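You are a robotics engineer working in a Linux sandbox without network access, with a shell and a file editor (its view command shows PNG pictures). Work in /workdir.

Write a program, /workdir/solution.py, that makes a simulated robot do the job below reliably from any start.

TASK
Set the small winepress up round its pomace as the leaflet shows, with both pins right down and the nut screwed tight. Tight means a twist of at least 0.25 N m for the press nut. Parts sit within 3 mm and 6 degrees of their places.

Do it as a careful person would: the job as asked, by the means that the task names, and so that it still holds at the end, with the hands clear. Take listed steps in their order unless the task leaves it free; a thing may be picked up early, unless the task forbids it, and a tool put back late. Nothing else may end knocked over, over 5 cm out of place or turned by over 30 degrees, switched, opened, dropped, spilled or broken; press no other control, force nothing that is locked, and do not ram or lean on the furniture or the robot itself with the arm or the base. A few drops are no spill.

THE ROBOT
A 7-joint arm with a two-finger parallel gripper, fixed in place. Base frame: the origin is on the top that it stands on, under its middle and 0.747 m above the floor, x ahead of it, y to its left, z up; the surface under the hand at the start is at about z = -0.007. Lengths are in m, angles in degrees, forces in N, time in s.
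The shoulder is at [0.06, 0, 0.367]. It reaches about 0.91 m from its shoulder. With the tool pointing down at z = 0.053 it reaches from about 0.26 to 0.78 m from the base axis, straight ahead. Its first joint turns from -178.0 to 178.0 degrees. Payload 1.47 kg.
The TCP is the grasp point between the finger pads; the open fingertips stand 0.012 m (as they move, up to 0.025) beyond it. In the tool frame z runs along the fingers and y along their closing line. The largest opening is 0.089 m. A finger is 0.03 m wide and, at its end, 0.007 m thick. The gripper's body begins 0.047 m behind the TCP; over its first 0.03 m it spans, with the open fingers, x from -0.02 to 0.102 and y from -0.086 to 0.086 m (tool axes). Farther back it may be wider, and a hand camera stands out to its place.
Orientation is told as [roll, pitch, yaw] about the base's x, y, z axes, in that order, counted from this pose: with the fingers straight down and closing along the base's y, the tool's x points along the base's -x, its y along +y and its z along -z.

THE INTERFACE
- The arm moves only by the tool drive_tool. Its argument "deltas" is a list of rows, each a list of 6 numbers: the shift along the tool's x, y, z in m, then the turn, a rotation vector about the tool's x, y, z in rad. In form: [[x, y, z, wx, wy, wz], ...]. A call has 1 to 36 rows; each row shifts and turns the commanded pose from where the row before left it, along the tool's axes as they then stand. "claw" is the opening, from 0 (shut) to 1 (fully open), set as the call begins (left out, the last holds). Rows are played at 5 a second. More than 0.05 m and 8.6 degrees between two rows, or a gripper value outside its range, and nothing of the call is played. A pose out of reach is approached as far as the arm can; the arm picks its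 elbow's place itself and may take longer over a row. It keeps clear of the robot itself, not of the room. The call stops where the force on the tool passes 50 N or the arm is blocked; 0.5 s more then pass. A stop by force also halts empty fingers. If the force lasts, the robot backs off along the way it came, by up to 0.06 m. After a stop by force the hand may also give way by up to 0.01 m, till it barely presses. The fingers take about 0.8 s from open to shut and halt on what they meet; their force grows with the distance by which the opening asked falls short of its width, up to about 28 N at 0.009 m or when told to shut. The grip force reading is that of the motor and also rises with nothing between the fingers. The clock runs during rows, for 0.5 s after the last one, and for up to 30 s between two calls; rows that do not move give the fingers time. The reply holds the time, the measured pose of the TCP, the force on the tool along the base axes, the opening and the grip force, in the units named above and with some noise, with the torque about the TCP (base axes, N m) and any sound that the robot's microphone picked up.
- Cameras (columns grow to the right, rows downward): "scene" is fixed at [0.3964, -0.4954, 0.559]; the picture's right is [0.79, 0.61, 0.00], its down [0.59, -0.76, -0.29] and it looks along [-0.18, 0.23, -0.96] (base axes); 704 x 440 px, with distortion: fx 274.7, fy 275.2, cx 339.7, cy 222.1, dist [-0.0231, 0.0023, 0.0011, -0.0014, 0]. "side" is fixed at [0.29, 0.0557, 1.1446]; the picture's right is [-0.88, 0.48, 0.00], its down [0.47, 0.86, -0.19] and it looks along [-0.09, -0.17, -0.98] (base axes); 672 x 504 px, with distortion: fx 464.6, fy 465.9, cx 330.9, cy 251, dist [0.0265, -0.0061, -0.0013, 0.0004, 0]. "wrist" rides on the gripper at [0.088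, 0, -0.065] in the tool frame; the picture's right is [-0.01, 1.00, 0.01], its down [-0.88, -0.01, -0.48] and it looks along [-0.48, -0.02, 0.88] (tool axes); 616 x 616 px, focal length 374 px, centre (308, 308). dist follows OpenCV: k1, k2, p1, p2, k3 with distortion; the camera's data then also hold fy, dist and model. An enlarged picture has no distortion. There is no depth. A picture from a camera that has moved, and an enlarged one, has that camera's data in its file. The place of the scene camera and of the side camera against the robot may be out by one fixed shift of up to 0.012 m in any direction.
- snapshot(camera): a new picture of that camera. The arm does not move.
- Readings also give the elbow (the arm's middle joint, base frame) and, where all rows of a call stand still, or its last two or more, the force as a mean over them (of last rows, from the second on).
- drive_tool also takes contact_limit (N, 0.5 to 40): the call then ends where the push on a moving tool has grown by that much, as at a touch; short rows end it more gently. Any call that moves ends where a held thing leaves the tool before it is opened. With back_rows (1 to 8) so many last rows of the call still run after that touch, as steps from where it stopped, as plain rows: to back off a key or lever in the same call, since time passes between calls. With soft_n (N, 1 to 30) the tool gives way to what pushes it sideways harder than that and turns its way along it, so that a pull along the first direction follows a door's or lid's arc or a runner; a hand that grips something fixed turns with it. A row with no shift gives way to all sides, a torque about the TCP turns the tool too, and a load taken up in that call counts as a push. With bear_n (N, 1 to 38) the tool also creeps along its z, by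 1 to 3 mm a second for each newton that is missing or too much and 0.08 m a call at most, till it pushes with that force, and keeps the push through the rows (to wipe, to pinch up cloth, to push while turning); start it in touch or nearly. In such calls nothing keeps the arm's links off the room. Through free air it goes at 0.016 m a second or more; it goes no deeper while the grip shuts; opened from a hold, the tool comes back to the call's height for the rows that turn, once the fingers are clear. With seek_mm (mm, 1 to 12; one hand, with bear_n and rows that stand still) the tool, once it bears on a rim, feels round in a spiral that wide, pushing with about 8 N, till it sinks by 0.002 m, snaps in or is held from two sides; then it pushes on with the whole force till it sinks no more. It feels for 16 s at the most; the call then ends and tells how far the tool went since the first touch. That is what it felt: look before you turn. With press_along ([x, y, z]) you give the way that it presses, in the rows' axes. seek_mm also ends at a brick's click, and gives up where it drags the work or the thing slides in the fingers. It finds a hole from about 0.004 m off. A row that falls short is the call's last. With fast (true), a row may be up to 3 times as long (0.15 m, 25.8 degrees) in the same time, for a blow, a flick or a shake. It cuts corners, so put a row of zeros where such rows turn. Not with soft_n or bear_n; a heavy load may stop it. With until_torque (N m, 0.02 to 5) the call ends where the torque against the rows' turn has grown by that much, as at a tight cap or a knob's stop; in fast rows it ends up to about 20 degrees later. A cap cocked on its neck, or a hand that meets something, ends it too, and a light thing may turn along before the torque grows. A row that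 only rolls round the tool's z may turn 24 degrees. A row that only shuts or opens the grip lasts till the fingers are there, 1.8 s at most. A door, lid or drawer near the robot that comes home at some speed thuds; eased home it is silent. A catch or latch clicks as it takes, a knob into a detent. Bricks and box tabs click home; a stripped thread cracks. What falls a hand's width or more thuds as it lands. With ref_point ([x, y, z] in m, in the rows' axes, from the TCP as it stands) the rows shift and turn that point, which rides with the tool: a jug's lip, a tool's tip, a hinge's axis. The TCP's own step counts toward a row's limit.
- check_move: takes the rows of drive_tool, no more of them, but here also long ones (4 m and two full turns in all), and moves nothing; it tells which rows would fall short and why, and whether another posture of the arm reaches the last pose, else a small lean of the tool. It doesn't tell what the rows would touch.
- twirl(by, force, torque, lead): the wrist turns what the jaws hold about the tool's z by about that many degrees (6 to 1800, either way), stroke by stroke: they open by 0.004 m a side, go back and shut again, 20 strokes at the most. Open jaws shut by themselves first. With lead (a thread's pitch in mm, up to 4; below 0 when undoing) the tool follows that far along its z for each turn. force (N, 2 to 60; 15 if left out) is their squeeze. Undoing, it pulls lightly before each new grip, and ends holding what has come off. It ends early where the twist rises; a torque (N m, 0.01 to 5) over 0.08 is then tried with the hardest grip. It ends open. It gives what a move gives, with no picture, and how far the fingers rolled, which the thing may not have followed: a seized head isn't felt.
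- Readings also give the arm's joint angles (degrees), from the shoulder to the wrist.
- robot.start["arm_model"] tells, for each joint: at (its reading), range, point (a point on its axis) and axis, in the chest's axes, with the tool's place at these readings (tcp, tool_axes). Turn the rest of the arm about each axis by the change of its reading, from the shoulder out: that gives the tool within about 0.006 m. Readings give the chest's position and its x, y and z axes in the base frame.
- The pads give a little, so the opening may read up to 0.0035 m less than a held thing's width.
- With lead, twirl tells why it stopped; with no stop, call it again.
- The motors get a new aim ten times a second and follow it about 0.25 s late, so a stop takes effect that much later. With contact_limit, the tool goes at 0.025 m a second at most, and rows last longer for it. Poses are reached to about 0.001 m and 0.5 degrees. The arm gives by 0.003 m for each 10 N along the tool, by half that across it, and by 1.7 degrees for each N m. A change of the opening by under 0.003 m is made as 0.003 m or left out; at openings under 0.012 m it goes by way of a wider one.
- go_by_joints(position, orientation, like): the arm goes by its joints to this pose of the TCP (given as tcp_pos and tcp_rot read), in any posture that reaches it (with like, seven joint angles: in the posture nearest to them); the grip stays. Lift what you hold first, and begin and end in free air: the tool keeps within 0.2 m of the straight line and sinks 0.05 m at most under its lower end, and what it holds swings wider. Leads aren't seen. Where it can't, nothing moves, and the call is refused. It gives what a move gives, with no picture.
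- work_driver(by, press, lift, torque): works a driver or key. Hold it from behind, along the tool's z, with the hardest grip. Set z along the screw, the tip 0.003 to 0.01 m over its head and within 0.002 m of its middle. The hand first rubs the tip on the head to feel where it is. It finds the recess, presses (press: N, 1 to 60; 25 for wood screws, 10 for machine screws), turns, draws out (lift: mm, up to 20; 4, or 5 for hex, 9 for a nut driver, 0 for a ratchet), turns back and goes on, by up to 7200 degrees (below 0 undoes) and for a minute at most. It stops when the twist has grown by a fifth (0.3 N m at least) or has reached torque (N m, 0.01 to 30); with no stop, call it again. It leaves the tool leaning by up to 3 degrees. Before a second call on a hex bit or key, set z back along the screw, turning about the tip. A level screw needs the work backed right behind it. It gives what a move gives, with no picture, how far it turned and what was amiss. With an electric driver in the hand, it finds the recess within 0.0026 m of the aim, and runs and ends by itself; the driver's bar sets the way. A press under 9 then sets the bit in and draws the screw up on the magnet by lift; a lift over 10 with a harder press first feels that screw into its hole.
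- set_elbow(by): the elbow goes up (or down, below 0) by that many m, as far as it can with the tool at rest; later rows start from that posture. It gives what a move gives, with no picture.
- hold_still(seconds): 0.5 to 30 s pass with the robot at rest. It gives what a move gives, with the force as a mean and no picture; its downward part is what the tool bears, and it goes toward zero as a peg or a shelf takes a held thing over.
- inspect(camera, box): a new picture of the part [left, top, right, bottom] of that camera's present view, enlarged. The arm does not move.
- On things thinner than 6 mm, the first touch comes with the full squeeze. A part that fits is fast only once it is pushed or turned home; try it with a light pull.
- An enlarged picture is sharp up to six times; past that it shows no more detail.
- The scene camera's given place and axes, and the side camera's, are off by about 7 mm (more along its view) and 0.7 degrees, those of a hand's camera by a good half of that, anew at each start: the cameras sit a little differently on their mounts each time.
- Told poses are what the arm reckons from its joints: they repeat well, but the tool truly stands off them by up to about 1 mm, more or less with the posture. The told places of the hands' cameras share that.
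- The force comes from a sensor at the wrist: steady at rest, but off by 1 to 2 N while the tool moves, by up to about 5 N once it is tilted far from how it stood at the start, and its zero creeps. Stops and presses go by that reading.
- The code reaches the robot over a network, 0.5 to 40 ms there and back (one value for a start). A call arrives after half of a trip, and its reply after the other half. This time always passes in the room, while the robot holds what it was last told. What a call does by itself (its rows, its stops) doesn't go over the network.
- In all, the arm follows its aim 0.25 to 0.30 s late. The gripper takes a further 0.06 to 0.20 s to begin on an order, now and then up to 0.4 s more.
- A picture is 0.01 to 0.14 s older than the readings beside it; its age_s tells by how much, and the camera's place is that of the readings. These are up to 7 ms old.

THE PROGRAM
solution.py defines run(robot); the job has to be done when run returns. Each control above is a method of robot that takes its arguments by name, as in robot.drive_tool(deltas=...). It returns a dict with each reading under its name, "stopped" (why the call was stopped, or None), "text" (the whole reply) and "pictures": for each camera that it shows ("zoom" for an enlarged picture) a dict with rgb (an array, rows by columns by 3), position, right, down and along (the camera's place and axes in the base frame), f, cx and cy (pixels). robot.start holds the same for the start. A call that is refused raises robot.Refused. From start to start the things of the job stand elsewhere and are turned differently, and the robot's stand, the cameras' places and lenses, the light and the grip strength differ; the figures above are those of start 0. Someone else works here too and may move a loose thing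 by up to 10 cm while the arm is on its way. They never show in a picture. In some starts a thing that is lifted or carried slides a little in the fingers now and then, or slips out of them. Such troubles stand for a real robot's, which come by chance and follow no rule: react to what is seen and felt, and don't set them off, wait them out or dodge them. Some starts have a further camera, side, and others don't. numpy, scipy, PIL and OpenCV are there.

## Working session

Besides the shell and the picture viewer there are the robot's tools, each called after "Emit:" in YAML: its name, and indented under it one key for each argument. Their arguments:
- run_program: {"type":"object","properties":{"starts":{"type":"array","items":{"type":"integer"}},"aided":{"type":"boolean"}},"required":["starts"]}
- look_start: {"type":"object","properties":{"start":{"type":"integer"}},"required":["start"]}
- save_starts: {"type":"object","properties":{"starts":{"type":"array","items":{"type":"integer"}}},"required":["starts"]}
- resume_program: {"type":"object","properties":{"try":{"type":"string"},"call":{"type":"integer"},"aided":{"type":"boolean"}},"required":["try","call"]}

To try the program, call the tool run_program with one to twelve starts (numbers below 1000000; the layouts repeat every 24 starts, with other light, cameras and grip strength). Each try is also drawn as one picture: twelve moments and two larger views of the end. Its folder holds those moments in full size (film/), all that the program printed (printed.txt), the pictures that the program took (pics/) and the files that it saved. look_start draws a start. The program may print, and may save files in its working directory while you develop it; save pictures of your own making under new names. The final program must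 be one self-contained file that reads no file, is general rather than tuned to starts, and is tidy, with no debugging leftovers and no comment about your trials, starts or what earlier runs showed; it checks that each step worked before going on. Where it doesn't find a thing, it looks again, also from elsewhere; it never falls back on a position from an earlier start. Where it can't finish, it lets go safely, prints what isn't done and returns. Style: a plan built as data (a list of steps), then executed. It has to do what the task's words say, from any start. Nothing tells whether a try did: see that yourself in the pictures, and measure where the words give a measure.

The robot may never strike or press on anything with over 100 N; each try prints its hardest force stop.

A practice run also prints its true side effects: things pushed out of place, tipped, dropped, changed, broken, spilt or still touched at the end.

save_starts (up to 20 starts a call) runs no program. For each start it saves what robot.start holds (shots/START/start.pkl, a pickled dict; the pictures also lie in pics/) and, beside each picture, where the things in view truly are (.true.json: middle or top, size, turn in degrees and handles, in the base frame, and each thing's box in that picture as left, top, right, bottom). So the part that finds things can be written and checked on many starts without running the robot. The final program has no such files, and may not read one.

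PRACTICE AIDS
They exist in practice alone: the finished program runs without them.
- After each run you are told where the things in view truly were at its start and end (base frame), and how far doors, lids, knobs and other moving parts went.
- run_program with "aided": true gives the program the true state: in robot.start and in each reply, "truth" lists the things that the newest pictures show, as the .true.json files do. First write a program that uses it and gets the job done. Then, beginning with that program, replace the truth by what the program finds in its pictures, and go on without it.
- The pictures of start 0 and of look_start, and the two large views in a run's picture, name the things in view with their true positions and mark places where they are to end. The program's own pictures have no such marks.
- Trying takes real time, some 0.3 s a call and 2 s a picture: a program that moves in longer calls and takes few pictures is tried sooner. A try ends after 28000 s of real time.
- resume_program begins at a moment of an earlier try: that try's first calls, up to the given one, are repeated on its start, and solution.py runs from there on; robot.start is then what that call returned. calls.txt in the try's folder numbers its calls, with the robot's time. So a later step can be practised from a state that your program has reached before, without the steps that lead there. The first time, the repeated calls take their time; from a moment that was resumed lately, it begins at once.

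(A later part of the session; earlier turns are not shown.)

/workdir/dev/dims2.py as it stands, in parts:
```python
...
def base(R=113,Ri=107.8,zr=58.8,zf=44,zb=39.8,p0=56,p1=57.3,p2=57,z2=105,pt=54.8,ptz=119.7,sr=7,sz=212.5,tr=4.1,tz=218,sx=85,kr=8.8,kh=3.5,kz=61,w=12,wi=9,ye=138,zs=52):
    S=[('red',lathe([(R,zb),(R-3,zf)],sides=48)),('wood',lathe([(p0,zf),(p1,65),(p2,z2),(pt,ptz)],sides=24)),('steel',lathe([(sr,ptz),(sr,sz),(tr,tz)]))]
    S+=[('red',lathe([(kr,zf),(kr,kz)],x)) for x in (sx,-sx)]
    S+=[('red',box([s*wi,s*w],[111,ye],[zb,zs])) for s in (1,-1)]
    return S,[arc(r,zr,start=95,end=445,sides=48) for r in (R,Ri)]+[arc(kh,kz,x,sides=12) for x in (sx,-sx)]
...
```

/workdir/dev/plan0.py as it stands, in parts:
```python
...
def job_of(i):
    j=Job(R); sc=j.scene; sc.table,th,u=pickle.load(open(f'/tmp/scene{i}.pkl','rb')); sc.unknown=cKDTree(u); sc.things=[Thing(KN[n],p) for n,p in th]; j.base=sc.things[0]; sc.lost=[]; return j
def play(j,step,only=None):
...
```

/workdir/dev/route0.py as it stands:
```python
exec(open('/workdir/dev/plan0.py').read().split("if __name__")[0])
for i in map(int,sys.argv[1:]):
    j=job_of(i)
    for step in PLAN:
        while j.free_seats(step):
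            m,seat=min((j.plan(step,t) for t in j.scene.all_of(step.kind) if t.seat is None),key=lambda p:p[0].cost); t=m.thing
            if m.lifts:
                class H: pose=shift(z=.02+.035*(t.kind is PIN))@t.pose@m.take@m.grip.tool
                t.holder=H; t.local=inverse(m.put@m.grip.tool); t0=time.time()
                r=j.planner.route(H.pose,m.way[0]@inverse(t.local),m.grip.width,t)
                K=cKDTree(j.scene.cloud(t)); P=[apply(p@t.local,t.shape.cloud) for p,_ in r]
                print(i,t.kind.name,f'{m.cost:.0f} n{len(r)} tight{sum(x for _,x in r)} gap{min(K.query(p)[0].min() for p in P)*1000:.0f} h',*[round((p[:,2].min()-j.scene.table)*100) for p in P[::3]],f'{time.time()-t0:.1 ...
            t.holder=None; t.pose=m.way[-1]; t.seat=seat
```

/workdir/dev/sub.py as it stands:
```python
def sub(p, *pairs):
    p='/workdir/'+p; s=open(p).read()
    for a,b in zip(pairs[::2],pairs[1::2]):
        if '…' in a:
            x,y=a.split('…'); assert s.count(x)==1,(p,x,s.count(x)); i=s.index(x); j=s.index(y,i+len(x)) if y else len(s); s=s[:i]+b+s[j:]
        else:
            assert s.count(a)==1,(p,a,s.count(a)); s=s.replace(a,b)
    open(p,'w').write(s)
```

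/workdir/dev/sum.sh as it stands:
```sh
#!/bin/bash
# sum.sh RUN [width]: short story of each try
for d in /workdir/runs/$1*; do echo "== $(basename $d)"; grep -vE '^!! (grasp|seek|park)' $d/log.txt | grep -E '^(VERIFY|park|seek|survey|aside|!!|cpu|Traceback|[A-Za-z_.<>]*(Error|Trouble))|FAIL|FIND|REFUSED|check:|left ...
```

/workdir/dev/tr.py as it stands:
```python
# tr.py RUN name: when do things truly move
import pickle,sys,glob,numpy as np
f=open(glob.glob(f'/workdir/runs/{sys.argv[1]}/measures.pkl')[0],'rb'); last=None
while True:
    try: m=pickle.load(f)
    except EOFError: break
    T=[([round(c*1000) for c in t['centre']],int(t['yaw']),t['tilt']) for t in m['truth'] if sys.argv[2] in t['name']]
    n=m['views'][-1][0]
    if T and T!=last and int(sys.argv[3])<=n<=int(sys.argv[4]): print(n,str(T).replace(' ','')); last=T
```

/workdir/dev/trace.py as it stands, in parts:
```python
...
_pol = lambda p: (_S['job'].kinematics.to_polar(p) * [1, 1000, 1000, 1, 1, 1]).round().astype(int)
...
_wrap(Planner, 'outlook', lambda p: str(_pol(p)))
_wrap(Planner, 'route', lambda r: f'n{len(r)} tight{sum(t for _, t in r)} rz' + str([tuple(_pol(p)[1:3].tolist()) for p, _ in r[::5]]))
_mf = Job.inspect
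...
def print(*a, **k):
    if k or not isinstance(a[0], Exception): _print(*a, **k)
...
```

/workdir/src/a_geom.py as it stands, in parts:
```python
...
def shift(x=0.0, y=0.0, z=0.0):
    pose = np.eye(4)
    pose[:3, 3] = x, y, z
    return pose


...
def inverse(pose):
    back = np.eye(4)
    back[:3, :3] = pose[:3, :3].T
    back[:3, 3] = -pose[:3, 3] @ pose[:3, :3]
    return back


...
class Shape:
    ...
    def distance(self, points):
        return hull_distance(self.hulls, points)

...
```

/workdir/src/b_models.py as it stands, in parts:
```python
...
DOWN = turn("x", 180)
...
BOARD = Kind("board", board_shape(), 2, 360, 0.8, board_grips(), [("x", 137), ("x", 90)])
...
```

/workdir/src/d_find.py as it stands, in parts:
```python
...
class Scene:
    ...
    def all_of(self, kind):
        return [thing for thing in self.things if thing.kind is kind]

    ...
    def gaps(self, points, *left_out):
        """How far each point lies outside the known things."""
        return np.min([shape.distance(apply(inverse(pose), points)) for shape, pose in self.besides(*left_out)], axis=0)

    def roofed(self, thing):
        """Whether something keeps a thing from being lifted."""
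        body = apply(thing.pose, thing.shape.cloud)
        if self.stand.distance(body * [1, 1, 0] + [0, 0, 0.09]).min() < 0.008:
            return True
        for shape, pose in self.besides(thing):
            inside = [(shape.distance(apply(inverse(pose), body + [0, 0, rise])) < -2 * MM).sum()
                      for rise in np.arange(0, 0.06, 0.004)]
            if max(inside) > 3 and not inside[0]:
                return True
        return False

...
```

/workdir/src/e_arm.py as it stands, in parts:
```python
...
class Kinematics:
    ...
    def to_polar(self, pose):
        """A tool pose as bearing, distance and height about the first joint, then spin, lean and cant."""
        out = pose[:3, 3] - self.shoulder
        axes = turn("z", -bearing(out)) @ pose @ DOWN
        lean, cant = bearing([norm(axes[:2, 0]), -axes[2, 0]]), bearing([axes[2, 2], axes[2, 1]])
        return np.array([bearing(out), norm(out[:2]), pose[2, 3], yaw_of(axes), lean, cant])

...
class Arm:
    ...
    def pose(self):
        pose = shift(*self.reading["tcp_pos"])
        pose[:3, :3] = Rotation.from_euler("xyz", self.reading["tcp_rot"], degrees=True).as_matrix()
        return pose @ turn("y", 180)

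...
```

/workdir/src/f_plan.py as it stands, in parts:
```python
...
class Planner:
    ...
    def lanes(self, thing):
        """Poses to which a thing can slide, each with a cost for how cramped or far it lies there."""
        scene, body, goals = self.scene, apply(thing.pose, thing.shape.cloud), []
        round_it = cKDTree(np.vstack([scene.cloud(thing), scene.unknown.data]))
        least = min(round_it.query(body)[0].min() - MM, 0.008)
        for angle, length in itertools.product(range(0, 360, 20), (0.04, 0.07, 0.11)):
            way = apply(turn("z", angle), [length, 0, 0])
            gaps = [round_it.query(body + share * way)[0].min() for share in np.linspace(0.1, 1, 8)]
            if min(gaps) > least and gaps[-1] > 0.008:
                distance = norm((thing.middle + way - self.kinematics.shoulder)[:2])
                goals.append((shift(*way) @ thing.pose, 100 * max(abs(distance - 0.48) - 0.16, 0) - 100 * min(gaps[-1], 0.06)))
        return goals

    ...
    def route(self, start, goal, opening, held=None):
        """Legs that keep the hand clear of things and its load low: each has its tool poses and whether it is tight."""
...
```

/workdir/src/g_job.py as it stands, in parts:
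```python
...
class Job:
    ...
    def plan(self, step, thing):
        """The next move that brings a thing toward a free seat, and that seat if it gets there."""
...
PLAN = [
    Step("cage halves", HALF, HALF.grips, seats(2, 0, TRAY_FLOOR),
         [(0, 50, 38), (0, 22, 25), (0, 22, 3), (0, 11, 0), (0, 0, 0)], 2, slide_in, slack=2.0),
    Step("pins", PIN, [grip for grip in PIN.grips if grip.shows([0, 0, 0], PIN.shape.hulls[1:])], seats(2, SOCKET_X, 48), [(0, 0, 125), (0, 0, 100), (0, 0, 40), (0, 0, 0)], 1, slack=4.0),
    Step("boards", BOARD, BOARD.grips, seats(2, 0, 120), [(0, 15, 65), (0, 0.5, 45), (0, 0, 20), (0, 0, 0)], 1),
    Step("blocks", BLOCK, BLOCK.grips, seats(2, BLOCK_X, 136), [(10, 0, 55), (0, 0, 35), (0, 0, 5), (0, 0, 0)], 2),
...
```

```bash
cd /workdir && export OMP_NUM_THREADS=1 && python3 - <<'E'
exec(open('dev/sub.py').read())
sub('dev/trace.py', "f'n{len(r)} tight{sum(t for _, t in r)} rz' + str([tuple(_pol(p)[1:3].tolist()) for p, _ in r[::5]])", "str([(len(p), int(t), *_pol(p[-1])[:3].tolist()) for p, t in r])")
sub('dev/route0.py', "r=j.planner.route(H.pose,m.way[0]@inverse(t.local),m.grip.width,t)", "r=[(p,x) for P,x in j.planner.route(H.pose,m.way[0]@inverse(t.local),m.grip.width,t) for p in P]")
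E
ls /tmp/scene*.pkl | wc -l; timeout 500 python3 dev/plan0.py 6 9 10 11 12 14 17 19
```

```text
24
 6 3/26 5/-26 | 2/34 4/40 | 1/0 6/10 | 0/-15 1/15 | 0/-0 | 2/35 16
 9 3/26 5/26 | 2/-28 3/40 | 7/40 9/10 | 0/15 5/15 | 0/-0 | 0/-0 15
10 2/-26 3/26 | 1/18 2/-20 | 7/40 PARK120t0 PARK120t0 PARK120t0 PARK120t0 PARK120t0 | 1/-15 1/15 | 0/0 | 0/0 43
11 2/-26 3/26 | 1/18 1/20 | 0/-10 3/0 | 0/15 1/15 | 0/-0 | 0/15 18
12 2/-26 4/-35 | 2/28 3/28 | 0/-10 6/40 | 0/15 1/15 | 0/0 | 2/35 12
14 3/26 4/-26 | 2/34 3/34 | 0/10 3/20 | 0/15 1/15 | 0/-0 | 0/-0 12
17 2/-26 3/26 | 1/18 6/32 | 0/-10 PARK18t0 0/10 | 1/15 12/8 | 0/-0 | 0/-0 24
19 2/-26 3/26 | 1/18 5/32 | 0/10 PARK18t0 1/-0 | 1/15 1/-8 | 0/-0 | 1/15 24
```

```bash
cd /workdir && export OMP_NUM_THREADS=1 && cat > /tmp/w.py <<'E'
exec(open('/workdir/dev/plan0.py').read().split("if __name__")[0])
j=job_of(10)
for s in PLAN[:2]: play(j,s)
step=PLAN[2]
print('base',j.kinematics.to_polar(j.base.pose@DOWN))
for t in j.scene.all_of(BOARD):
    print(t.middle, j.kinematics.to_polar(t.pose@DOWN), 'roofed', j.scene.roofed(t))
    m,seat=j.plan(step,t); print(m.cost, m.lifts, seat is not None, m.way[-1][:3,3])
m,seat=min((j.plan(step,t) for t in j.scene.all_of(BOARD)),key=lambda p:p[0].cost); m.thing.pose=m.way[-1]; m.thing.seat=seat
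t=[t for t in j.scene.all_of(BOARD) if t.seat is None][0]
for _ in range(3):
    m,seat=j.plan(step,t); print(m.cost, m.lifts, seat is not None, m.way[-1][:3,3], j.scene.roofed(t)); t.pose=m.way[-1]
E
python3 /tmp/w.py
```

```text
base [  7.12   0.38  -0.   -34.12   0.01   0.01]
[0.2  0.03 0.02] [ 15.7    0.17  -0.   112.27  -0.     0.01] roofed False
22.29337285534048 True True [0.44 0.05 0.12]
[0.03 0.27 0.02] [ 93.47   0.24  -0.   -53.93   0.     0.  ] roofed True
135.0 False False [ 0.01  0.26 -0.  ]
135.0 False False [ 0.01  0.26 -0.  ] True
135.0 False False [ 0.05  0.24 -0.  ] True
135.0 False False [ 0.01  0.26 -0.  ] True
```

```bash
cd /workdir && dev/sum.sh 021_start34 70 30; grep -n "slide" runs/021_start34/log.txt | head; grep -n "find.*board" runs/021_start34/log.txt | head -3; python3 dev/tr.py 021_start34 board 0 700 | head
```

```text
== 021_start34
survey@1; V half 0.7/0.0 n1@70; V half 1.3/0.1 n2@107; V pin 0.7/0.0 n3@139; V pin 1.4/0.1 n4@171; V board 1.0/0.1 n5@202; V board 1.5/0.3 n6@252; V block 1.2/0.2 n7@283; V block 1.0/0.1 n8@325; PIC331x1 plate FAIL 0.01; !! plate is not where it was; PIC335x2 plate FAIL 0.04; FIND339 plate True 0.92 err[-0.5 -0.5 -0.4] yaw50.2 tilt 0.0/0 cpu 1; V plate 0.8/0.1 n9@371; V nut 0.2/0.1 n10@476; cpu 184; 
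262:  slide cost -5.8 g26 w15 pick[98 277 50 -29 10 0] put[94 345 50 -25 10 0] cpu 1.5
313:  slide cost -5.8 g26 w15 pick[98 277 50 -29 10 0] put[94 345 50 -25 10 0] cpu 1.5
22:  find29 board close=False ok=True 0.83 at[-438.0 -3.0 0.0 66.2 -0.0 -0.0] err[-0.5 -0.6 0.3] yaw-0.8 tilt 0.0/0 cpu 1
23:  find29 board close=False ok=True 0.81 at[-192.0 -100.3 0.1 155.0 -0.0 -0.0] err[-0.1 -0.9 0.4] yaw-0.1 tilt 0.0/0 cpu 1
33 [([197,27,19],-52,0),([27,266,19],-140,0)]
185 [([197,26,39],-52,0),([27,266,19],-140,0)]
191 [([457,86,204],153,0),([27,266,19],-140,0)]
193 [([450,74,185],153,0),([27,266,19],-140,0)]
202 [([450,74,139],153,0),([27,266,19],-140,0)]
223 [([450,74,139],153,0),([40,334,19],-141,0)]
233 [([450,74,139],153,0),([40,335,39],-141,0)]
239 [([450,74,139],153,0),([417,7,203],-27,6)]
242 [([450,74,139],153,0),([423,21,184],-27,0)]
252 [([450,74,139],153,0),([424,21,139],-25,0)]
```

```bash
cd /workdir && export OMP_NUM_THREADS=1 && python3 - <<'E'
exec(open('dev/sub.py').read())
sub('src/d_find.py', '''    def roofed(self, thing):''', '''    def under_stand(self, points):
        return self.stand.distance(points * [1, 1, 0] + [0, 0, 0.09]).min() < 0.008

    def roofed(self, thing):''', '''        if self.stand.distance(body * [1, 1, 0] + [0, 0, 0.09]).min() < 0.008:
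''', '''        if self.under_stand(body):
''')
sub('src/f_plan.py', '''                goals.append((shift(*way) @ thing.pose, 100 * max(abs(distance - 0.48) - 0.16, 0) - 100 * min(gaps[-1], 0.06)))
''', '''                cost = 100 * (max(abs(distance - 0.48) - 0.16, 0) - min(gaps[-1], 0.06)) + 20 * scene.under_stand(body + way)
                goals.append((shift(*way) @ thing.pose, cost))
''')
E
python3 /tmp/w.py; dev/build.sh dev/trace.py
```

```text
base [  7.12   0.38  -0.   -34.12   0.01   0.01]
[0.2  0.03 0.02] [ 15.7    0.17  -0.   112.27  -0.     0.01] roofed False
22.29337285534048 True True [0.44 0.05 0.12]
[0.03 0.27 0.02] [ 93.47   0.24  -0.   -53.93   0.     0.  ] roofed True
135.0 False False [-0.02  0.27 -0.  ]
135.0 False False [-0.02  0.27 -0.  ] True
41.87922762613236 True True [0.44 0.05 0.12] False
0.26715236423063793 False True [0.44 0.05 0.12] False
```

Emit:
run_program:
  starts: [28,29,31,33,32,36,37,39]
  aided: true

```text
start 28: the program ran to its end; ended at 957 s after 566 calls; force stops 0; side effects: none; picture: runs/022_start28/film.png
truly, at the start (base frame, m): press base middle [0.324, -0.03, 0.102], turned -80.0 degrees; cage half middle [0.439, 0.282, 0.048], turned -175.0 degrees; cage half middle [0.507, -0.361, 0.048], turned 15.0 degrees; locking pin middle [0.284, -0.393, 0.057], turned -140.0 degrees; locking pin middle [0.317, -0.433, 0.057], turned -95.0 degrees; half-moon board middle [0.158, 0.138, 0.015], turned -85.0 degrees; press block middle [0.3, 0.337, 0.01], turned -62.0 degrees; half-moon board middle [0.072, -0.255, 0.015], turned -167.0 degrees; press block middle [0.416, 0.392, 0.01], turned 179.0 degrees; pressure plate middle [0.257, -0.242, 0.007], turned -84.0 degrees; press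 nut middle [0.16, 0.265, 0.008], turned 38.0 degrees; leaflet middle [0.564, -0.071, 0.125], turned -92.0 degrees
truly, at the end (base frame, m): press base middle [0.324, -0.03, 0.102], turned -80.0 degrees; cage half middle [0.343, -0.027, 0.093], turned 100.0 degrees; cage half middle [0.281, -0.037, 0.093], turned -80.0 degrees; locking pin middle [0.298, 0.051, 0.1], turned 149.0 degrees; locking pin middle [0.326, -0.116, 0.1], turned -10.0 degrees; half-moon board middle [0.284, -0.037, 0.135], turned -80.0 degrees; press block middle [0.307, -0.006, 0.146], turned -81.0 degrees; half-moon board middle [0.341, -0.027, 0.135], turned 100.0 degrees; press block middle [0.317, -0.06, 0.146], turned 100.0 degrees; pressure plate middle [0.313, -0.032, 0.177], turned -89.0 degrees; press nut middle [0.311, -0.032, 0.206], turned -13.0 degrees; leaflet middle [0.564, -0.071, 0.125], turned -92.0 degrees

start 29: the program ran to its end; ended at 1009 s after 589 calls; force stops 0; side effects: none; picture: runs/022_start29/film.png
truly, at the start (base frame, m): press base middle [0.329, -0.22, 0.108], turned -77.0 degrees; cage half middle [0.389, 0.119, 0.054], turned 2.0 degrees; cage half middle [0.372, -0.474, 0.054], turned -61.0 degrees; locking pin middle [0.213, -0.663, 0.063], turned -82.0 degrees; locking pin middle [0.264, -0.658, 0.063], turned -53.0 degrees; half-moon board middle [0.352, -0.012, 0.021], turned 133.0 degrees; press block middle [0.172, 0.303, 0.016], turned -119.0 degrees; half-moon board middle [0.18, 0.112, 0.021], turned -133.0 degrees; press block middle [0.413, 0.253, 0.016], turned -139.0 degrees; pressure plate middle [0.018, -0.403, 0.013], turned -166.0 degrees; press nut middle [0.178, -0.523, 0.014], turned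 -120.0 degrees; leaflet middle [0.654, -0.199, 0.131], turned -81.0 degrees
truly, at the end (base frame, m): press base middle [0.394, -0.164, 0.108], turned -76.0 degrees; cage half middle [0.351, -0.174, 0.099], turned -76.0 degrees; cage half middle [0.412, -0.159, 0.099], turned 103.0 degrees; locking pin middle [0.401, -0.248, 0.106], turned -167.0 degrees; locking pin middle [0.361, -0.083, 0.106], turned 49.0 degrees; half-moon board middle [0.352, -0.174, 0.141], turned -78.0 degrees; press block middle [0.388, -0.195, 0.152], turned 103.0 degrees; half-moon board middle [0.41, -0.161, 0.141], turned 103.0 degrees; press block middle [0.375, -0.14, 0.152], turned 103.0 degrees; pressure plate middle [0.382, -0.166, 0.183], turned 113.0 degrees; press nut middle [0.381, -0.167, 0.212], turned 81.0 degrees

start 31: the program ran to its end; ended at 1182 s after 749 calls; force stops 0; side effects: none; picture: runs/022_start31/film.png
truly, at the start (base frame, m): press base middle [0.284, 0.018, 0.101], turned -68.0 degrees; cage half middle [0.352, 0.346, 0.047], turned -121.0 degrees; cage half middle [0.423, -0.265, 0.047], turned 112.0 degrees; locking pin middle [0.303, -0.436, 0.056], turned -99.0 degrees; locking pin middle [0.355, -0.446, 0.056], turned -135.0 degrees; half-moon board middle [0.26, -0.297, 0.014], turned 107.0 degrees; press block middle [0.053, 0.448, 0.009], turned -1.0 degrees; half-moon board middle [0.326, 0.19, 0.014], turned -178.0 degrees; press block middle [0.301, 0.517, 0.009], turned 63.0 degrees; pressure plate middle [0.121, -0.217, 0.006], turned -93.0 degrees; press nut middle [0.101, 0.297, 0.007], turned -96.0 degrees
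truly, at the end (base frame, m): press base middle [0.284, 0.018, 0.101], turned -68.0 degrees; cage half middle [0.242, 0.002, 0.092], turned -68.0 degrees; cage half middle [0.302, 0.026, 0.092], turned 112.0 degrees; locking pin middle [0.305, -0.064, 0.099], turned 28.0 degrees; locking pin middle [0.24, 0.092, 0.099], turned 180.0 degrees; half-moon board middle [0.3, 0.024, 0.134], turned 112.0 degrees; press block middle [0.261, 0.041, 0.145], turned 113.0 degrees; half-moon board middle [0.244, 0.002, 0.134], turned -68.0 degrees; press block middle [0.283, -0.013, 0.144], turned 112.0 degrees; pressure plate middle [0.272, 0.014, 0.175], turned 68.0 degrees; press nut middle [0.272, 0.014, 0.204], turned 179.0 degrees

start 33: the program ran to its end; ended at 855 s after 474 calls; force stops 0; side effects: none; picture: runs/022_start33/film.png
truly, at the start (base frame, m): press base middle [0.29, -0.355, 0.101], turned -92.0 degrees; cage half middle [0.355, -0.131, 0.047], turned -75.0 degrees; cage half middle [0.425, -0.592, 0.047], turned 84.0 degrees; locking pin middle [0.331, -0.779, 0.057], turned -83.0 degrees; locking pin middle [0.383, -0.779, 0.057], turned -142.0 degrees; half-moon board middle [0.227, -0.155, 0.015], turned -84.0 degrees; press block middle [0.313, 0.082, 0.009], turned -165.0 degrees; half-moon board middle [0.204, 0.013, 0.015], turned -40.0 degrees; press block middle [0.524, 0.125, 0.009], turned -11.0 degrees; pressure plate middle [0.198, -0.524, 0.006], turned -104.0 degrees; press nut middle [0.163, -0.697, 0.007], turned 135.0 degrees
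truly, at the end (base frame, m): press base middle [0.29, -0.355, 0.101], turned -92.0 degrees; cage half middle [0.31, -0.356, 0.092], turned 88.0 degrees; cage half middle [0.247, -0.354, 0.092], turned -92.0 degrees; locking pin middle [0.276, -0.44, 0.099], turned 47.0 degrees; locking pin middle [0.281, -0.27, 0.099], turned 150.0 degrees; half-moon board middle [0.308, -0.356, 0.135], turned 88.0 degrees; press block middle [0.279, -0.327, 0.145], turned -91.0 degrees; half-moon board middle [0.249, -0.354, 0.135], turned -91.0 degrees; press block middle [0.277, -0.383, 0.145], turned 88.0 degrees; pressure plate middle [0.278, -0.356, 0.176], turned 149.0 degrees; press nut middle [0.278, -0.355, 0.205], turned -114.0 degrees; leaflet middle [0.605, -0.409, 0.125], turned -86.0 degrees

start 32: the program ran to its end; ended at 1130 s after 669 calls; force stops 0; side effects: none; picture: runs/022_start32/film.png
truly, at the start (base frame, m): press base middle [0.29, -0.138, 0.102], turned -85.0 degrees; cage half middle [0.449, 0.155, 0.048], turned 5.0 degrees; cage half middle [0.439, -0.447, 0.048], turned -15.0 degrees; locking pin middle [0.389, -0.553, 0.058], turned -93.0 degrees; locking pin middle [0.439, -0.564, 0.058], turned -58.0 degrees; half-moon board middle [0.286, -0.374, 0.016], turned 169.0 degrees; press block middle [0.332, 0.386, 0.01], turned -51.0 degrees; half-moon board middle [0.178, 0.207, 0.016], turned -139.0 degrees; press block middle [0.296, 0.191, 0.01], turned -40.0 degrees; pressure plate middle [0.1, -0.323, 0.007], turned -5.0 degrees; press nut middle [0.239, 0.085, 0.008], turned -111.0 degrees; leaflet middle [0.66, -0.129, 0.126], turned -88.0 degrees
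truly, at the end (base frame, m): press base middle [0.29, -0.138, 0.102], turned -85.0 degrees; cage half middle [0.246, -0.142, 0.093], turned -85.0 degrees; cage half middle [0.309, -0.136, 0.093], turned 95.0 degrees; locking pin middle [0.269, -0.055, 0.1], turned 166.0 degrees; locking pin middle [0.285, -0.223, 0.1], turned 43.0 degrees; half-moon board middle [0.307, -0.137, 0.136], turned 95.0 degrees; press block middle [0.276, -0.112, 0.146], turned 95.0 degrees; half-moon board middle [0.248, -0.141, 0.136], turned -84.0 degrees; press block middle [0.281, -0.168, 0.146], turned 95.0 degrees; pressure plate middle [0.278, -0.14, 0.177], turned -45.0 degrees; press nut middle [0.277, -0.139, 0.206], turned 101.0 degrees; leaflet middle [0.66, -0.129, 0.126], turned -88.0 degrees

start 36: the program ran to its end; ended at 878 s after 509 calls; force stops 0; side effects: none; picture: runs/022_start36/film.png
truly, at the start (base frame, m): press base middle [0.336, -0.359, 0.104], turned -84.0 degrees; cage half middle [0.448, 0.01, 0.05], turned -80.0 degrees; cage half middle [0.393, -0.566, 0.05], turned -100.0 degrees; locking pin middle [0.415, -0.723, 0.06], turned -88.0 degrees; locking pin middle [0.467, -0.721, 0.06], turned -39.0 degrees; half-moon board middle [0.214, -0.137, 0.018], turned 156.0 degrees; press block middle [0.366, -0.128, 0.012], turned -92.0 degrees; half-moon board middle [0.183, -0.691, 0.018], turned 150.0 degrees; press block middle [0.295, 0.074, 0.012], turned -5.0 degrees; pressure plate middle [0.096, -0.534, 0.009], turned -112.0 degrees; press nut middle [0.238, 0.019, 0.01], turned 89.0 degrees; leaflet middle [0.6, -0.361, 0.128], turned -85.0 degrees
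truly, at the end (base frame, m): press base middle [0.336, -0.359, 0.104], turned -84.0 degrees; cage half middle [0.355, -0.357, 0.095], turned 96.0 degrees; cage half middle [0.292, -0.364, 0.095], turned -84.0 degrees; locking pin middle [0.315, -0.277, 0.103], turned -133.0 degrees; locking pin middle [0.332, -0.444, 0.103], turned 142.0 degrees; half-moon board middle [0.295, -0.363, 0.138], turned -84.0 degrees; press block middle [0.321, -0.332, 0.148], turned -85.0 degrees; half-moon board middle [0.353, -0.358, 0.138], turned 96.0 degrees; press block middle [0.328, -0.39, 0.148], turned -85.0 degrees; pressure plate middle [0.324, -0.36, 0.179], turned -108.0 degrees; press nut middle [0.324, -0.361, 0.208], turned -106.0 degrees; leaflet middle [0.6, -0.361, 0.128], turned -85.0 degrees

start 37: the program ran to its end; ended at 874 s after 551 calls; force stops 0; side effects: none; picture: runs/022_start37/film.png
truly, at the start (base frame, m): press base middle [0.254, -0.118, 0.104], turned -95.0 degrees; cage half middle [0.416, 0.147, 0.05], turned -92.0 degrees; cage half middle [0.388, -0.374, 0.05], turned 87.0 degrees; locking pin middle [0.253, -0.53, 0.06], turned -69.0 degrees; locking pin middle [0.299, -0.51, 0.06], turned -73.0 degrees; half-moon board middle [-0.009, -0.501, 0.018], turned -82.0 degrees; press block middle [0.194, 0.225, 0.012], turned -172.0 degrees; half-moon board middle [0.446, 0.371, 0.018], turned 79.0 degrees; press block middle [0.217, 0.33, 0.012], turned 178.0 degrees; pressure plate middle [0.165, -0.287, 0.009], turned -77.0 degrees; press nut middle [0.221, 0.106, 0.01], turned -23.0 degrees; leaflet middle [0.632, -0.177, 0.128], turned -83.0 degrees
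truly, at the end (base frame, m): press base middle [0.254, -0.118, 0.104], turned -95.0 degrees; cage half middle [0.422, 0.168, 0.05], turned 135.0 degrees; cage half middle [0.274, -0.119, 0.095], turned 85.0 degrees; locking pin middle [0.253, -0.53, 0.06], turned -69.0 degrees; locking pin middle [0.299, -0.51, 0.06], turned -73.0 degrees; half-moon board middle [-0.009, -0.501, 0.018], turned -82.0 degrees; press block middle [0.194, 0.225, 0.012], turned -172.0 degrees; half-moon board middle [0.446, 0.371, 0.018], turned 79.0 degrees; press block middle [0.217, 0.33, 0.012], turned 178.0 degrees; pressure plate middle [0.165, -0.287, 0.009], turned -77.0 degrees; press nut middle [0.221, 0.106, 0.01], turned -23.0 degrees; apple juice bottle middle [0.739, 0.378, 0.15], turned -87.0 degrees; apple juice bottle middle [0.684, 0.483, 0.15], turned -65.0 degrees
Not done: cage halves, pins, boards, blocks, plate, nut

start 39: the program ran to its end; ended at 1080 s after 644 calls; force stops 0; side effects: none; picture: runs/022_start39/film.png
truly, at the start (base frame, m): press base middle [0.295, -0.074, 0.102], turned -76.0 degrees; cage half middle [0.351, 0.192, 0.048], turned -89.0 degrees; cage half middle [0.335, -0.312, 0.048], turned 92.0 degrees; locking pin middle [0.39, -0.513, 0.058], turned -73.0 degrees; locking pin middle [0.438, -0.499, 0.058], turned -71.0 degrees; half-moon board middle [0.262, 0.116, 0.016], turned -91.0 degrees; press block middle [0.272, 0.413, 0.01], turned -8.0 degrees; half-moon board middle [0.111, -0.433, 0.016], turned -159.0 degrees; press block middle [0.487, 0.335, 0.01], turned -164.0 degrees; pressure plate middle [0.223, -0.259, 0.007], turned -36.0 degrees; press nut middle [0.142, 0.258, 0.008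], turned 79.0 degrees; leaflet middle [0.554, -0.145, 0.126], turned -98.0 degrees
truly, at the end (base frame, m): press base middle [0.295, -0.074, 0.102], turned -76.0 degrees; cage half middle [0.314, -0.071, 0.093], turned 104.0 degrees; cage half middle [0.253, -0.086, 0.093], turned -76.0 degrees; locking pin middle [0.304, -0.161, 0.101], turned -64.0 degrees; locking pin middle [0.262, 0.004, 0.101], turned 120.0 degrees; half-moon board middle [0.256, -0.084, 0.136], turned -77.0 degrees; press block middle [0.291, -0.105, 0.146], turned 103.0 degrees; half-moon board middle [0.312, -0.071, 0.136], turned 104.0 degrees; press block middle [0.276, -0.049, 0.146], turned -77.0 degrees; pressure plate middle [0.284, -0.077, 0.177], turned 37.0 degrees; press nut middle [0.283, -0.077, 0.206], turned -39.0 degrees; leaflet middle [0.56, -0.145, 0.126], turned -96.0 degrees
```

```bash
cd /workdir && dev/sum.sh 022 70 28
```

```text
== 022_start28
survey@1; V half 1.9/0.2 n1@78; #97 go_by_joints REFUSED it found no way there; nothing moved; V half 0.7/0.0 n2@130; V pin 0.2/0.0 n3@163; V pin 1.0/0.0 n4@199; V board 0.9/0.2 n5@240; V board 1.4/0.4 n6@299; V block 1.1/0.1 n7@334; V block 3.8/0.2 NO n7@373; V block 1.5/0.1 n8@399; V plate 2.0/0.4 n9@438; V nut 0.4/0.5 n10@566; cpu 89; 
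== 022_start29
survey@1; PIC34x2 press base FAIL 0.50; !! recover: the press base is not where it was; survey@35; #35 out of reach,approached as far as the arm can: row 4 (row 4: the a; V half 0.6/0.3 n1@110; V half 0.5/0.4 n2@148; V pin 0.6/0.0 n3@178; V pin 1.7/0.1 n4@214; V board 2.1/0.1 n5@259; V board 1.4/0.1 n6@310; V block 1.2/0.1 n7@352; V block 1.3/0.0 n8@391; #409 the held thing left the tool; !! fingers do not hold the plate; seek ['plate']@420; FIND430 plate True 0.93 err[-0.1 -0.5 -0.5] yaw-10.1 tilt 0.0/0 cpu ; V plate 0.5/0.2 n9@467; V nut 0.4/0.4 n10@589; cpu 95; 
== 022_start31
survey@1; V half 1.4/0.5 n1@76; V half 2.3/0.9 NO n1@123; V half 2.5/0.5 NO n1@152; V half 2.3/0.3 n2@181; V pin 0.6/0.0 n3@224; #238 the held thing left the tool; !! fingers do not hold the pin; FIND257 pin True 0.80 err[0.3 -1.2 -1.4] yaw-88.9 tilt 87.0/87 cpu 1; V pin 0.8/0.0 n4@380; V board 0.7/0.2 n5@416; V board 2.0/0.3 n6@453; #476 go_by_joints REFUSED it found no way there; nothing moved; V block 1.0/0.1 n7@499; PIC522x1 block (held) FAIL 0.61; park@523; #549 go_by_joints REFUSED it found no way there; nothing moved; #551 go_by_joints REFUSED it found no way there; nothing moved; #553 go_by_joints REFUSED it found no way there; nothing moved; PIC555x1 block (held) FAIL 0.87; PIC559x1 block (held) FAIL 0.77; PIC562x1 block (held) FAIL 0.72; V block 3.6/0.7 NO n7@571; V block 1.4/0.2 n8@593; V plate 0.9/0.6 n9@636; PIC656x1 nut (held) FAIL 0.70; V nut 0.5/0.2 n10@749; cpu 115; 
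== 022_start32
survey@1; PIC56x1 cage half (held) FAIL 0.40; V half 1.2/0.1 n1@79; V half 1.0/0.1 n2@122; V pin 0.7/0.0 n3@155; V pin 0.5/0.0 n4@193; V board 1.1/0.1 n5@223; PIC265x1 board (held) FAIL 0.19; !! board is not in the fingers as it was; aside ['board', '']@267; park@267; PIC270x1 board (held) FAIL 0.08; PIC289x2 board FAIL 0.06; FIND293 board True 0.88 err[0.4 -0.1 -0.1] yaw-0.1 tilt 0.0/0 cpu 1; V board 1.0/0.1 n6@320; #335 the held thing left the tool; !! fingers do not hold the block; seek ['block']@347; FIND361 block True 0.90 err[-0.3 -0.4 0.1] yaw-0.2 tilt 0.0/0 cpu 3; #382 the held thing left the tool; !! fingers do not hold the block; seek ['block']@395; FIND404 block True 0.94 err[0.6 -0.7 0.3] yaw-0.4 tilt 0.0/0 cpu 2; PIC431x1 block (held) FAIL 0.87; V block 1.4/0.1 n7@445; V block 1.8/0.2 n8@483; V plate 1.3/0.3 n9@527; PIC541x1 nut FAIL 0.00; 
== 022_start33
survey@1; V half 1.1/0.3 n1@65; V half 0.7/0.2 n2@100; V pin 0.6/0.0 n3@133; V pin 0.9/0.0 n4@184; V board 1.0/0.2 n5@220; V board 0.4/0.1 n6@259; V block 1.0/0.1 n7@297; V block 0.4/0.2 n8@339; V plate 0.8/0.1 n9@371; V nut 0.3/0.0 n10@474; cpu 79; 
== 022_start36
survey@1; V half 1.4/0.2 n1@66; V half 1.5/0.6 n2@114; V pin 1.0/0.1 n3@145; V pin 0.5/0.0 n4@178; V board 1.0/0.2 n5@209; PIC220x1 board FAIL 0.02; !! board is not where it was; PIC232x2 board FAIL 0.01; FIND240 board True 0.86 err[-1.4 0.2 -0.9] yaw-0.1 tilt 0.0/0 cpu 1; V board 0.8/0.1 n6@275; V block 0.7/0.1 n7@312; V block 2.3/0.0 n8@352; V plate 0.3/0.0 n9@382; PIC421x1 nut (held) FAIL 0.35; V nut 0.3/0.7 n10@509; cpu 85; 
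== 022_start37
survey@1; V half 1.3/0.0 n1@71; !! arm did not get there; aside ['cage half', '']@93; park@93; V half 2.0/0.4 n1@137; PIC152x1 cage half FAIL 0.01; !! cage half is not where it was; PIC163x2 cage half FAIL 0.04; FIND167 cage half True 0.89 err[0.0 0.4 -0.4] yaw-0.1 tilt 0.1/0 cpu; !! arm did not get there; aside ['cage half', '']@188; park@188; !! arm did not get there; aside ['cage half', '']@228; park@228; !! arm did not get there; aside ['cage half', '']@272; park@272; !! arm did not get there; aside ['cage half', '']@312; park@312; PIC358x1 cage half (held) FAIL 0.43; !! arm did not get there; aside ['cage half', '']@370; park@370; !! arm did not get there; aside ['cage half', '']@425; 
== 022_start39
survey@1; PIC48x1 cage half FAIL 0.07; !! cage half is not where it was; #79 the held thing left the tool; !! fingers do not hold the cage half; FIND92 cage half True 0.93 err[-0.2 -0.7 -2.5] yaw0.0 tilt 90.0/90 c; PIC99x2 cage half FAIL 0.10; FIND104 cage half True 0.88 err[-1.3 -0.5 -1.3] yaw0.3 tilt 0.0/0 cp; V half 0.8/0.1 n1@148; park@164; V half 1.5/0.1 n2@213; V pin 2.0/0.1 n3@258; V pin 1.4/0.1 n4@296; V board 1.0/0.1 n5@331; V board 1.6/0.1 n6@367; PIC390x1 block (held) FAIL 0.97; PIC406x1 block (held) FAIL 0.11; V block 1.3/0.1 n7@421; #445 go_by_joints REFUSED it found no way there; nothing moved; #449 go_by_joints REFUSED it found no way there; nothing moved; V block 1.2/0.2 n8@474; V plate 0.9/0.2 n9@510; V nut 0.6/0.6 n10@644; cpu 108; 
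```

```bash
cd /workdir && awk '/^advance/{n++} n>=2 && n<=3' runs/022_start37/log.txt | grep -vE 'se0|outlook' | sed -E 's/^ +//' | cut -c1-230 | sed -n 1,45p; grep -E "out of reach|blocked|touch.*" runs/022_start37/log.txt | grep -v "cl[346]}" | cut -c1-260 | head -12
```

```text
advance ['cage halves'] (next call 72)
choose cost 19.6 g75 w12 pick[20 348 110 -92 35 0] put[-49 184 155 -25 35 0] cpu 0.3
route [(6, 0, 14, 358, 258)] cpu 0.0
#72 117.8 dr6 {claw: 1.0} T[-216.7 146.9 264.3 177.4 19.5 -1.0] F[0.0,0.3,-0.3] Mz0.0 o88.8 g0 
route [(4, 0, 29, 413, 261)] cpu 0.0
#74 120.2 dr4 {claw: 1.0} T[-328.7 152.5 267.2 177.4 -9.9 0.0] F[-0.4,0.2,-0.5] Mz0.02 o88.8 g0 
#75 122.2 go0 T[-329.1 152.5 267.0 177.5 -10.2 0.3] F[-0.6,0.2,-0.3] Mz0.02 o88.8 g0 [-3,-2,35,129,-8,59,-46] 
#76 123.6 go0 T[-328.9 152.7 267.0 177.5 -10.2 0.3] F[-0.5,0.1,-0.3] Mz0.02 o88.8 g0 [21,-1,12,129,-9,59,-45] 
pic77x2 cage half 0.87 d=[0.6 0.3 0.4 -0.0 0.0 -0.1] at[-280.0 182.7 0.9 -177.0 0.0 -0.1] err[-1.2 0.7 0.1] yaw0.3 tilt 0.1/0
pic77x2 nut 0.80 d=[0.5 -0.7 0.1 0.0 -0.0 0.1] at[-220.5 -39.2 -0.1 -107.8 0.1 -0.1] err[0.1 -0.3 -0.6] yaw0.5 tilt 0.0/0
grasp [''] (next call 78)
route [(12, 0, 20, 348, 159), (8, 0, 15, 348, 159)] cpu 0.3
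#78 127.1 dr12 {claw: 0.25} T[-250.3 123.6 164.3 86.3 1.9 24.1] F[-0.1,0.2,-0.3] Mz0.03 o22.0 g0 [12,11,3,133,11,60,16] 
#79 129.2 dr8 {claw: 0.25} T[-216.9 137.1 164.1 22.9 30.4 13.0] F[0.0,0.1,-0.6] Mz0.02 o22.0 g0 
pic80x1 cage half 0.78 d=[-0.1 0.2 -0.4 -0.0 -0.0 -0.1] at[-280.0 182.6 0.5 -177.1 0.1 -0.1] err[-1.3 0.6 -0.3] yaw0.1 tilt 0.1/0
#81 130.5 dr2 T[-228.1 132.5 147.3 22.5 30.5 12.8] F[-0.2,0.0,-0.3] Mz0.01 o22.0 g0 
#82 133.1 dr10 {cl4} T[-249.3 124.1 115.8 22.9 30.7 12.6] F[0.0,0.2,-0.4] Mz0.03 o22.0 g0 
#83 134.0 dr1 {claw: 0.0} T[-249.3 124.2 115.9 22.8 30.7 12.6] F[0.2,0.3,0.0] Mz0.03 o13.2 g21 
#84 135.4 dr4 {cl12} H[-279.2 182.2 21.0 -177.1 -0.0 -0.2] F[0.1,0.1,-2.9] Mz0.03 o13.2 g21 
pic85x1 cage half (held) 0.82 d=[-0.7 0.5 0.7 0.4 0.1 0.2] at[-279.5 182.0 21.1 -177.5 -0.1 -0.4] err[-1.2 0.6 -0.9] yaw-0.3 tilt 0.4/0
route [(6, 0, -4, 348, 137), (11, 0, -31, 291, 329), (11, 0, -62, 154, 243), (1, 1, -62, 154, 218), (1, 1, -62, 154, 193)] cpu 0.4
#86 137.9 dr6 H[-136.9 213.8 26.6 -178.1 -0.0 -0.2] F[-0.1,0.3,-2.6] Mz0.02 o13.2 g21 
#87 140.7 dr11 H[0.3 126.7 217.2 -179.3 -0.0 -0.0] F[-0.3,0.2,-2.6] Mz-0.01 o13.2 g21 [-19,-10,-25,128,13,92,28] 
#88 141.9 go0 H[-0.5 127.3 217.5 -178.8 -0.1 0.0] F[0.0,0.2,-2.8] Mz0.03 o13.2 g21 [-41,-9,-4,128,16,93,26] 
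#89 144.7 dr11 H[-1.3 -48.0 132.7 179.6 0.2 -0.2] F[0.2,0.1,-2.5] Mz0.04 o13.2 g20 [-52,-26,-16,156,0,84,11] 
#90 146.2 dr1 {cl8} H[0.1 -49.5 108.1 179.7 0.2 -0.2] F[0.0,0.3,-2.5] Mz0.03 o13.2 g21 
#91 147.3 dr1 {cl8} H[-0.4 -49.8 104.9 179.7 0.2 -0.2] F[-0.1,0.3,-2.6] Mz0.02 o13.2 g20 stopped in row 1: touch
!! advance: the arm did not get there
recover [] (next call 92)
#92 148.8 dr5 {cl12} H[0.1 -49.7 125.5 179.7 0.1 -0.3] F[-0.2,0.3,-2.8] Mz0.01 o13.2 g21 
aside ['cage half', ''] (next call 93)
choose cost 21.7 g124 w12 pick[-62 153 236 -12 35 0] put[-45 436 110 -115 35 0] cpu 0.1
park [''] (next call 93)
route [(16, 0, -48, 382, 208), (3, 0, -45, 436, 160)] cpu 0.3
#93 153.0 dr16 H[205.8 133.6 96.8 107.3 -0.1 0.1] F[-0.7,0.5,-2.7] Mz-0.04 o13.2 g21 [-53,0,-12,143,46,53,50] 
#94 154.1 dr3 H[236.7 174.8 48.9 95.2 0.1 0.2] F[-0.6,0.2,-2.8] Mz-0.02 o13.2 g20 
pic95x1 cage half (held) 0.87 d=[0.3 0.2 -0.4 0.0 -0.3 -0.5] at[236.8 175.4 49.4 95.6 -0.1 -0.2] err[0.2 1.6 -0.9] yaw-0.2 tilt 0.2/0
#96 156.6 dr8 {cl4} H[237.3 175.6 19.6 95.0 -0.0 -0.2] F[-0.6,0.3,-2.6] Mz-0.02 o13.2 g21 
#97 158.0 dr4 {cl6} H[236.7 175.3 19.8 95.1 -0.0 -0.2] F[-0.4,0.1,-2.8] Mz-0.01 o13.2 g21 
#98 159.3 dr4 {cl6} H[237.5 173.7 19.4 95.1 -0.0 -0.2] F[-0.6,0.1,-2.9] Mz-0.01 o13.2 g21 
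#99 160.7 dr4 {cl6} H[236.7 174.6 19.8 95.1 -0.0 -0.2] F[-0.6,0.1,-2.7] Mz-0.02 o13.2 g21 
#100 164.4 dr18 {cl3} H[237.1 174.4 0.0 95.1 0.1 -0.1] F[-0.5,0.1,-2.8] Mz-0.01 o13.2 g21 stopped in row 16: touch
let_go [] (next call 101)
#101 165.9 dr1 {claw: 0.25} T[181.4 141.4 115.7 -65.5 14.2 -29.9] F[-0.6,0.1,-0.6] Mz-0.01 o21.6 g0 
#102 167.5 dr5 T[195.5 109.3 165.0 -65.5 14.1 -29.9] F[-0.5,0.2,-0.7] Mz-0.02 o21.6 g0 
 #91 147.3 dr1 {cl8} H[-0.4 -49.8 104.9 179.7 0.2 -0.2] F[-0.1,0.3,-2.6] Mz0.02 o13.2 g20 stopped in row 1: touch
 #186 283.4 dr2 {cl8} H[0.4 -48.8 103.7 -179.8 0.1 -0.1] F[0.5,-0.2,-2.4] Mz0.02 o12.5 g21 stopped in row 2: touch
 #226 351.3 dr2 {cl8} H[-0.2 -48.8 106.7 180.0 0.3 0.1] F[0.5,-0.9,-2.8] Mz-0.08 o11.6 g21 stopped in row 2: touch
 #270 421.7 dr2 {cl8} H[0.4 -49.8 106.6 179.9 0.1 -0.1] F[0.5,-0.6,-2.8] Mz0.05 o11.6 g21 stopped in row 2: touch
 #310 494.3 dr3 {cl8} H[0.2 -49.6 104.1 179.8 -0.0 -0.0] F[0.0,-0.4,-2.3] Mz0.0 o12.7 g21 stopped in row 3: touch
 #368 580.7 dr2 {cl8} H[-1.6 -49.0 105.0 -178.3 -0.4 0.1] F[-0.4,0.4,-2.1] Mz-0.02 o11.6 g21 stopped in row 2: touch
 #423 669.5 dr1 {cl8} H[-0.9 -49.3 104.8 179.2 0.2 0.0] F[-0.2,0.4,-1.8] Mz0.01 o13.2 g20 stopped in row 1: touch
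 #470 744.0 dr2 {cl8} H[-0.2 -50.2 104.2 -179.7 -0.1 0.3] F[-0.2,0.0,-1.6] Mz0.02 o12.0 g21 stopped in row 2: touch
 #530 837.6 dr2 {cl8} H[-0.7 -49.5 105.8 179.9 0.2 -0.2] F[-0.3,0.2,1.3] Mz-0.01 o12.0 g21 stopped in row 2: touch
```

View /workdir/runs/022_start37/film.png

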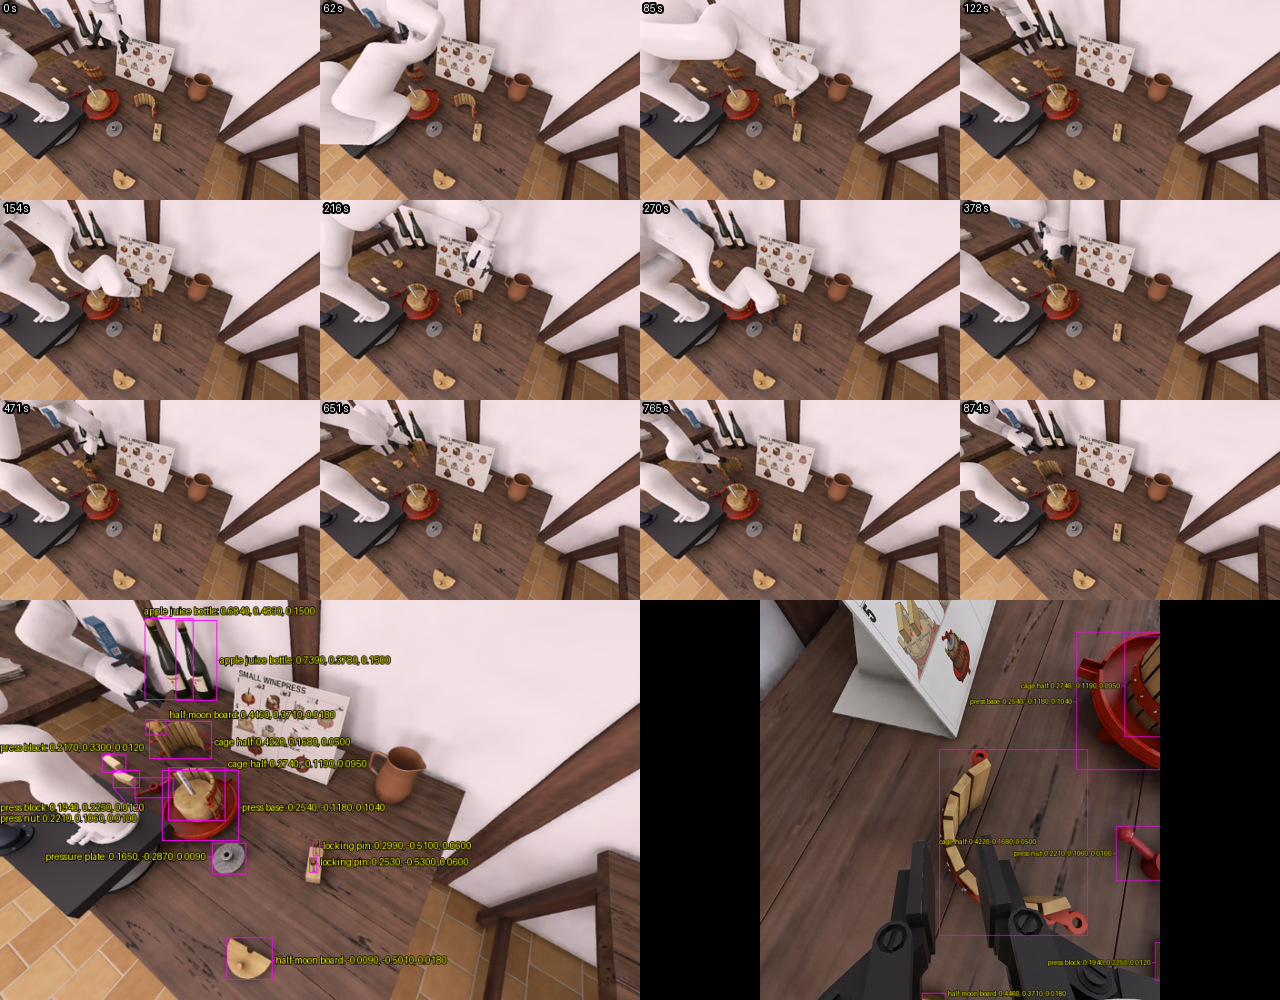

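```bash
cd /workdir && grep -h "leant" runs/02*/log.txt | sed -E 's/.*g[0-9]+ //' | cut -c1-260 | sort | uniq -c | sort -rn | head -5; grep -l leant runs/02*/log.txt; cat runs/022*/log.txt | grep -E '^  #' | sed -E 's/.*g-?[0-9]+ (\[[^]]*\])? ?//; s/[0-9.]+/N/g' | cut -c1-170 | sort | uniq -c | sort -rn | head -20; dev/sum.sh 022_start32 70 50 | tail -c 500
```

```text
      1 [93,-51,-124,136,9,26,20] the forearm leant on something,up to 47 N | hardest press of base,trunk or arm so far: 46 N | stops so far: 21,the hardest at 50 N
      1 [93,-51,-124,136,10,27,19] the forearm leant on something,up to 40 N | hardest press of base,trunk or arm so far: 37 N | stops so far: 15,the hardest at 50 N | stopped in row 22: the arm was blocked (forearm on something outside)
      1 [93,-51,-124,136,10,27,19] the forearm leant on something,up to 34 N | hardest press of base,trunk or arm so far: 37 N | stops so far: 17,the hardest at 50 N | stopped in row 22: the arm was blocked
      1 [93,-51,-124,136,10,27,19] the forearm leant on something,up to 29 N | hardest press of base,trunk or arm so far: 37 N | stops so far: 12,the hardest at 50 N | stopped in row 22: the arm was blocked
      1 [93,-51,-124,136,10,27,19] the forearm leant on something,up to 25 N | stops so far: 9,the hardest at 50 N | stopped in row 22: the arm was blocked (forearm on something outside)
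runs/020_start5/log.txt
      8   #N go_by_joints REFUSED it found no way there; nothing moved
1 block True 0.90 err[-0.3 -0.4 0.1] yaw-0.2 tilt 0.0/0 cpu 3; #382 the held thing left the tool; !! fingers do not hold the block; seek ['block']@395; FIND404 block True 0.94 err[0.6 -0.7 0.3] yaw-0.4 tilt 0.0/0 cpu 2; PIC431x1 block (held) FAIL 0.87; V block 1.4/0.1 n7@445; V block 1.8/0.2 n8@483; V plate 1.3/0.3 n9@527; PIC541x1 nut FAIL 0.00; !! nut is not where it was; PIC558x2 nut FAIL 0.00; FIND567 nut True 0.85 err[0.7 -0.5 0.1] yaw-0.4 tilt 0.0/0 cpu 0; V nut 0.5/0.3 n10@669; cpu 112; 
```

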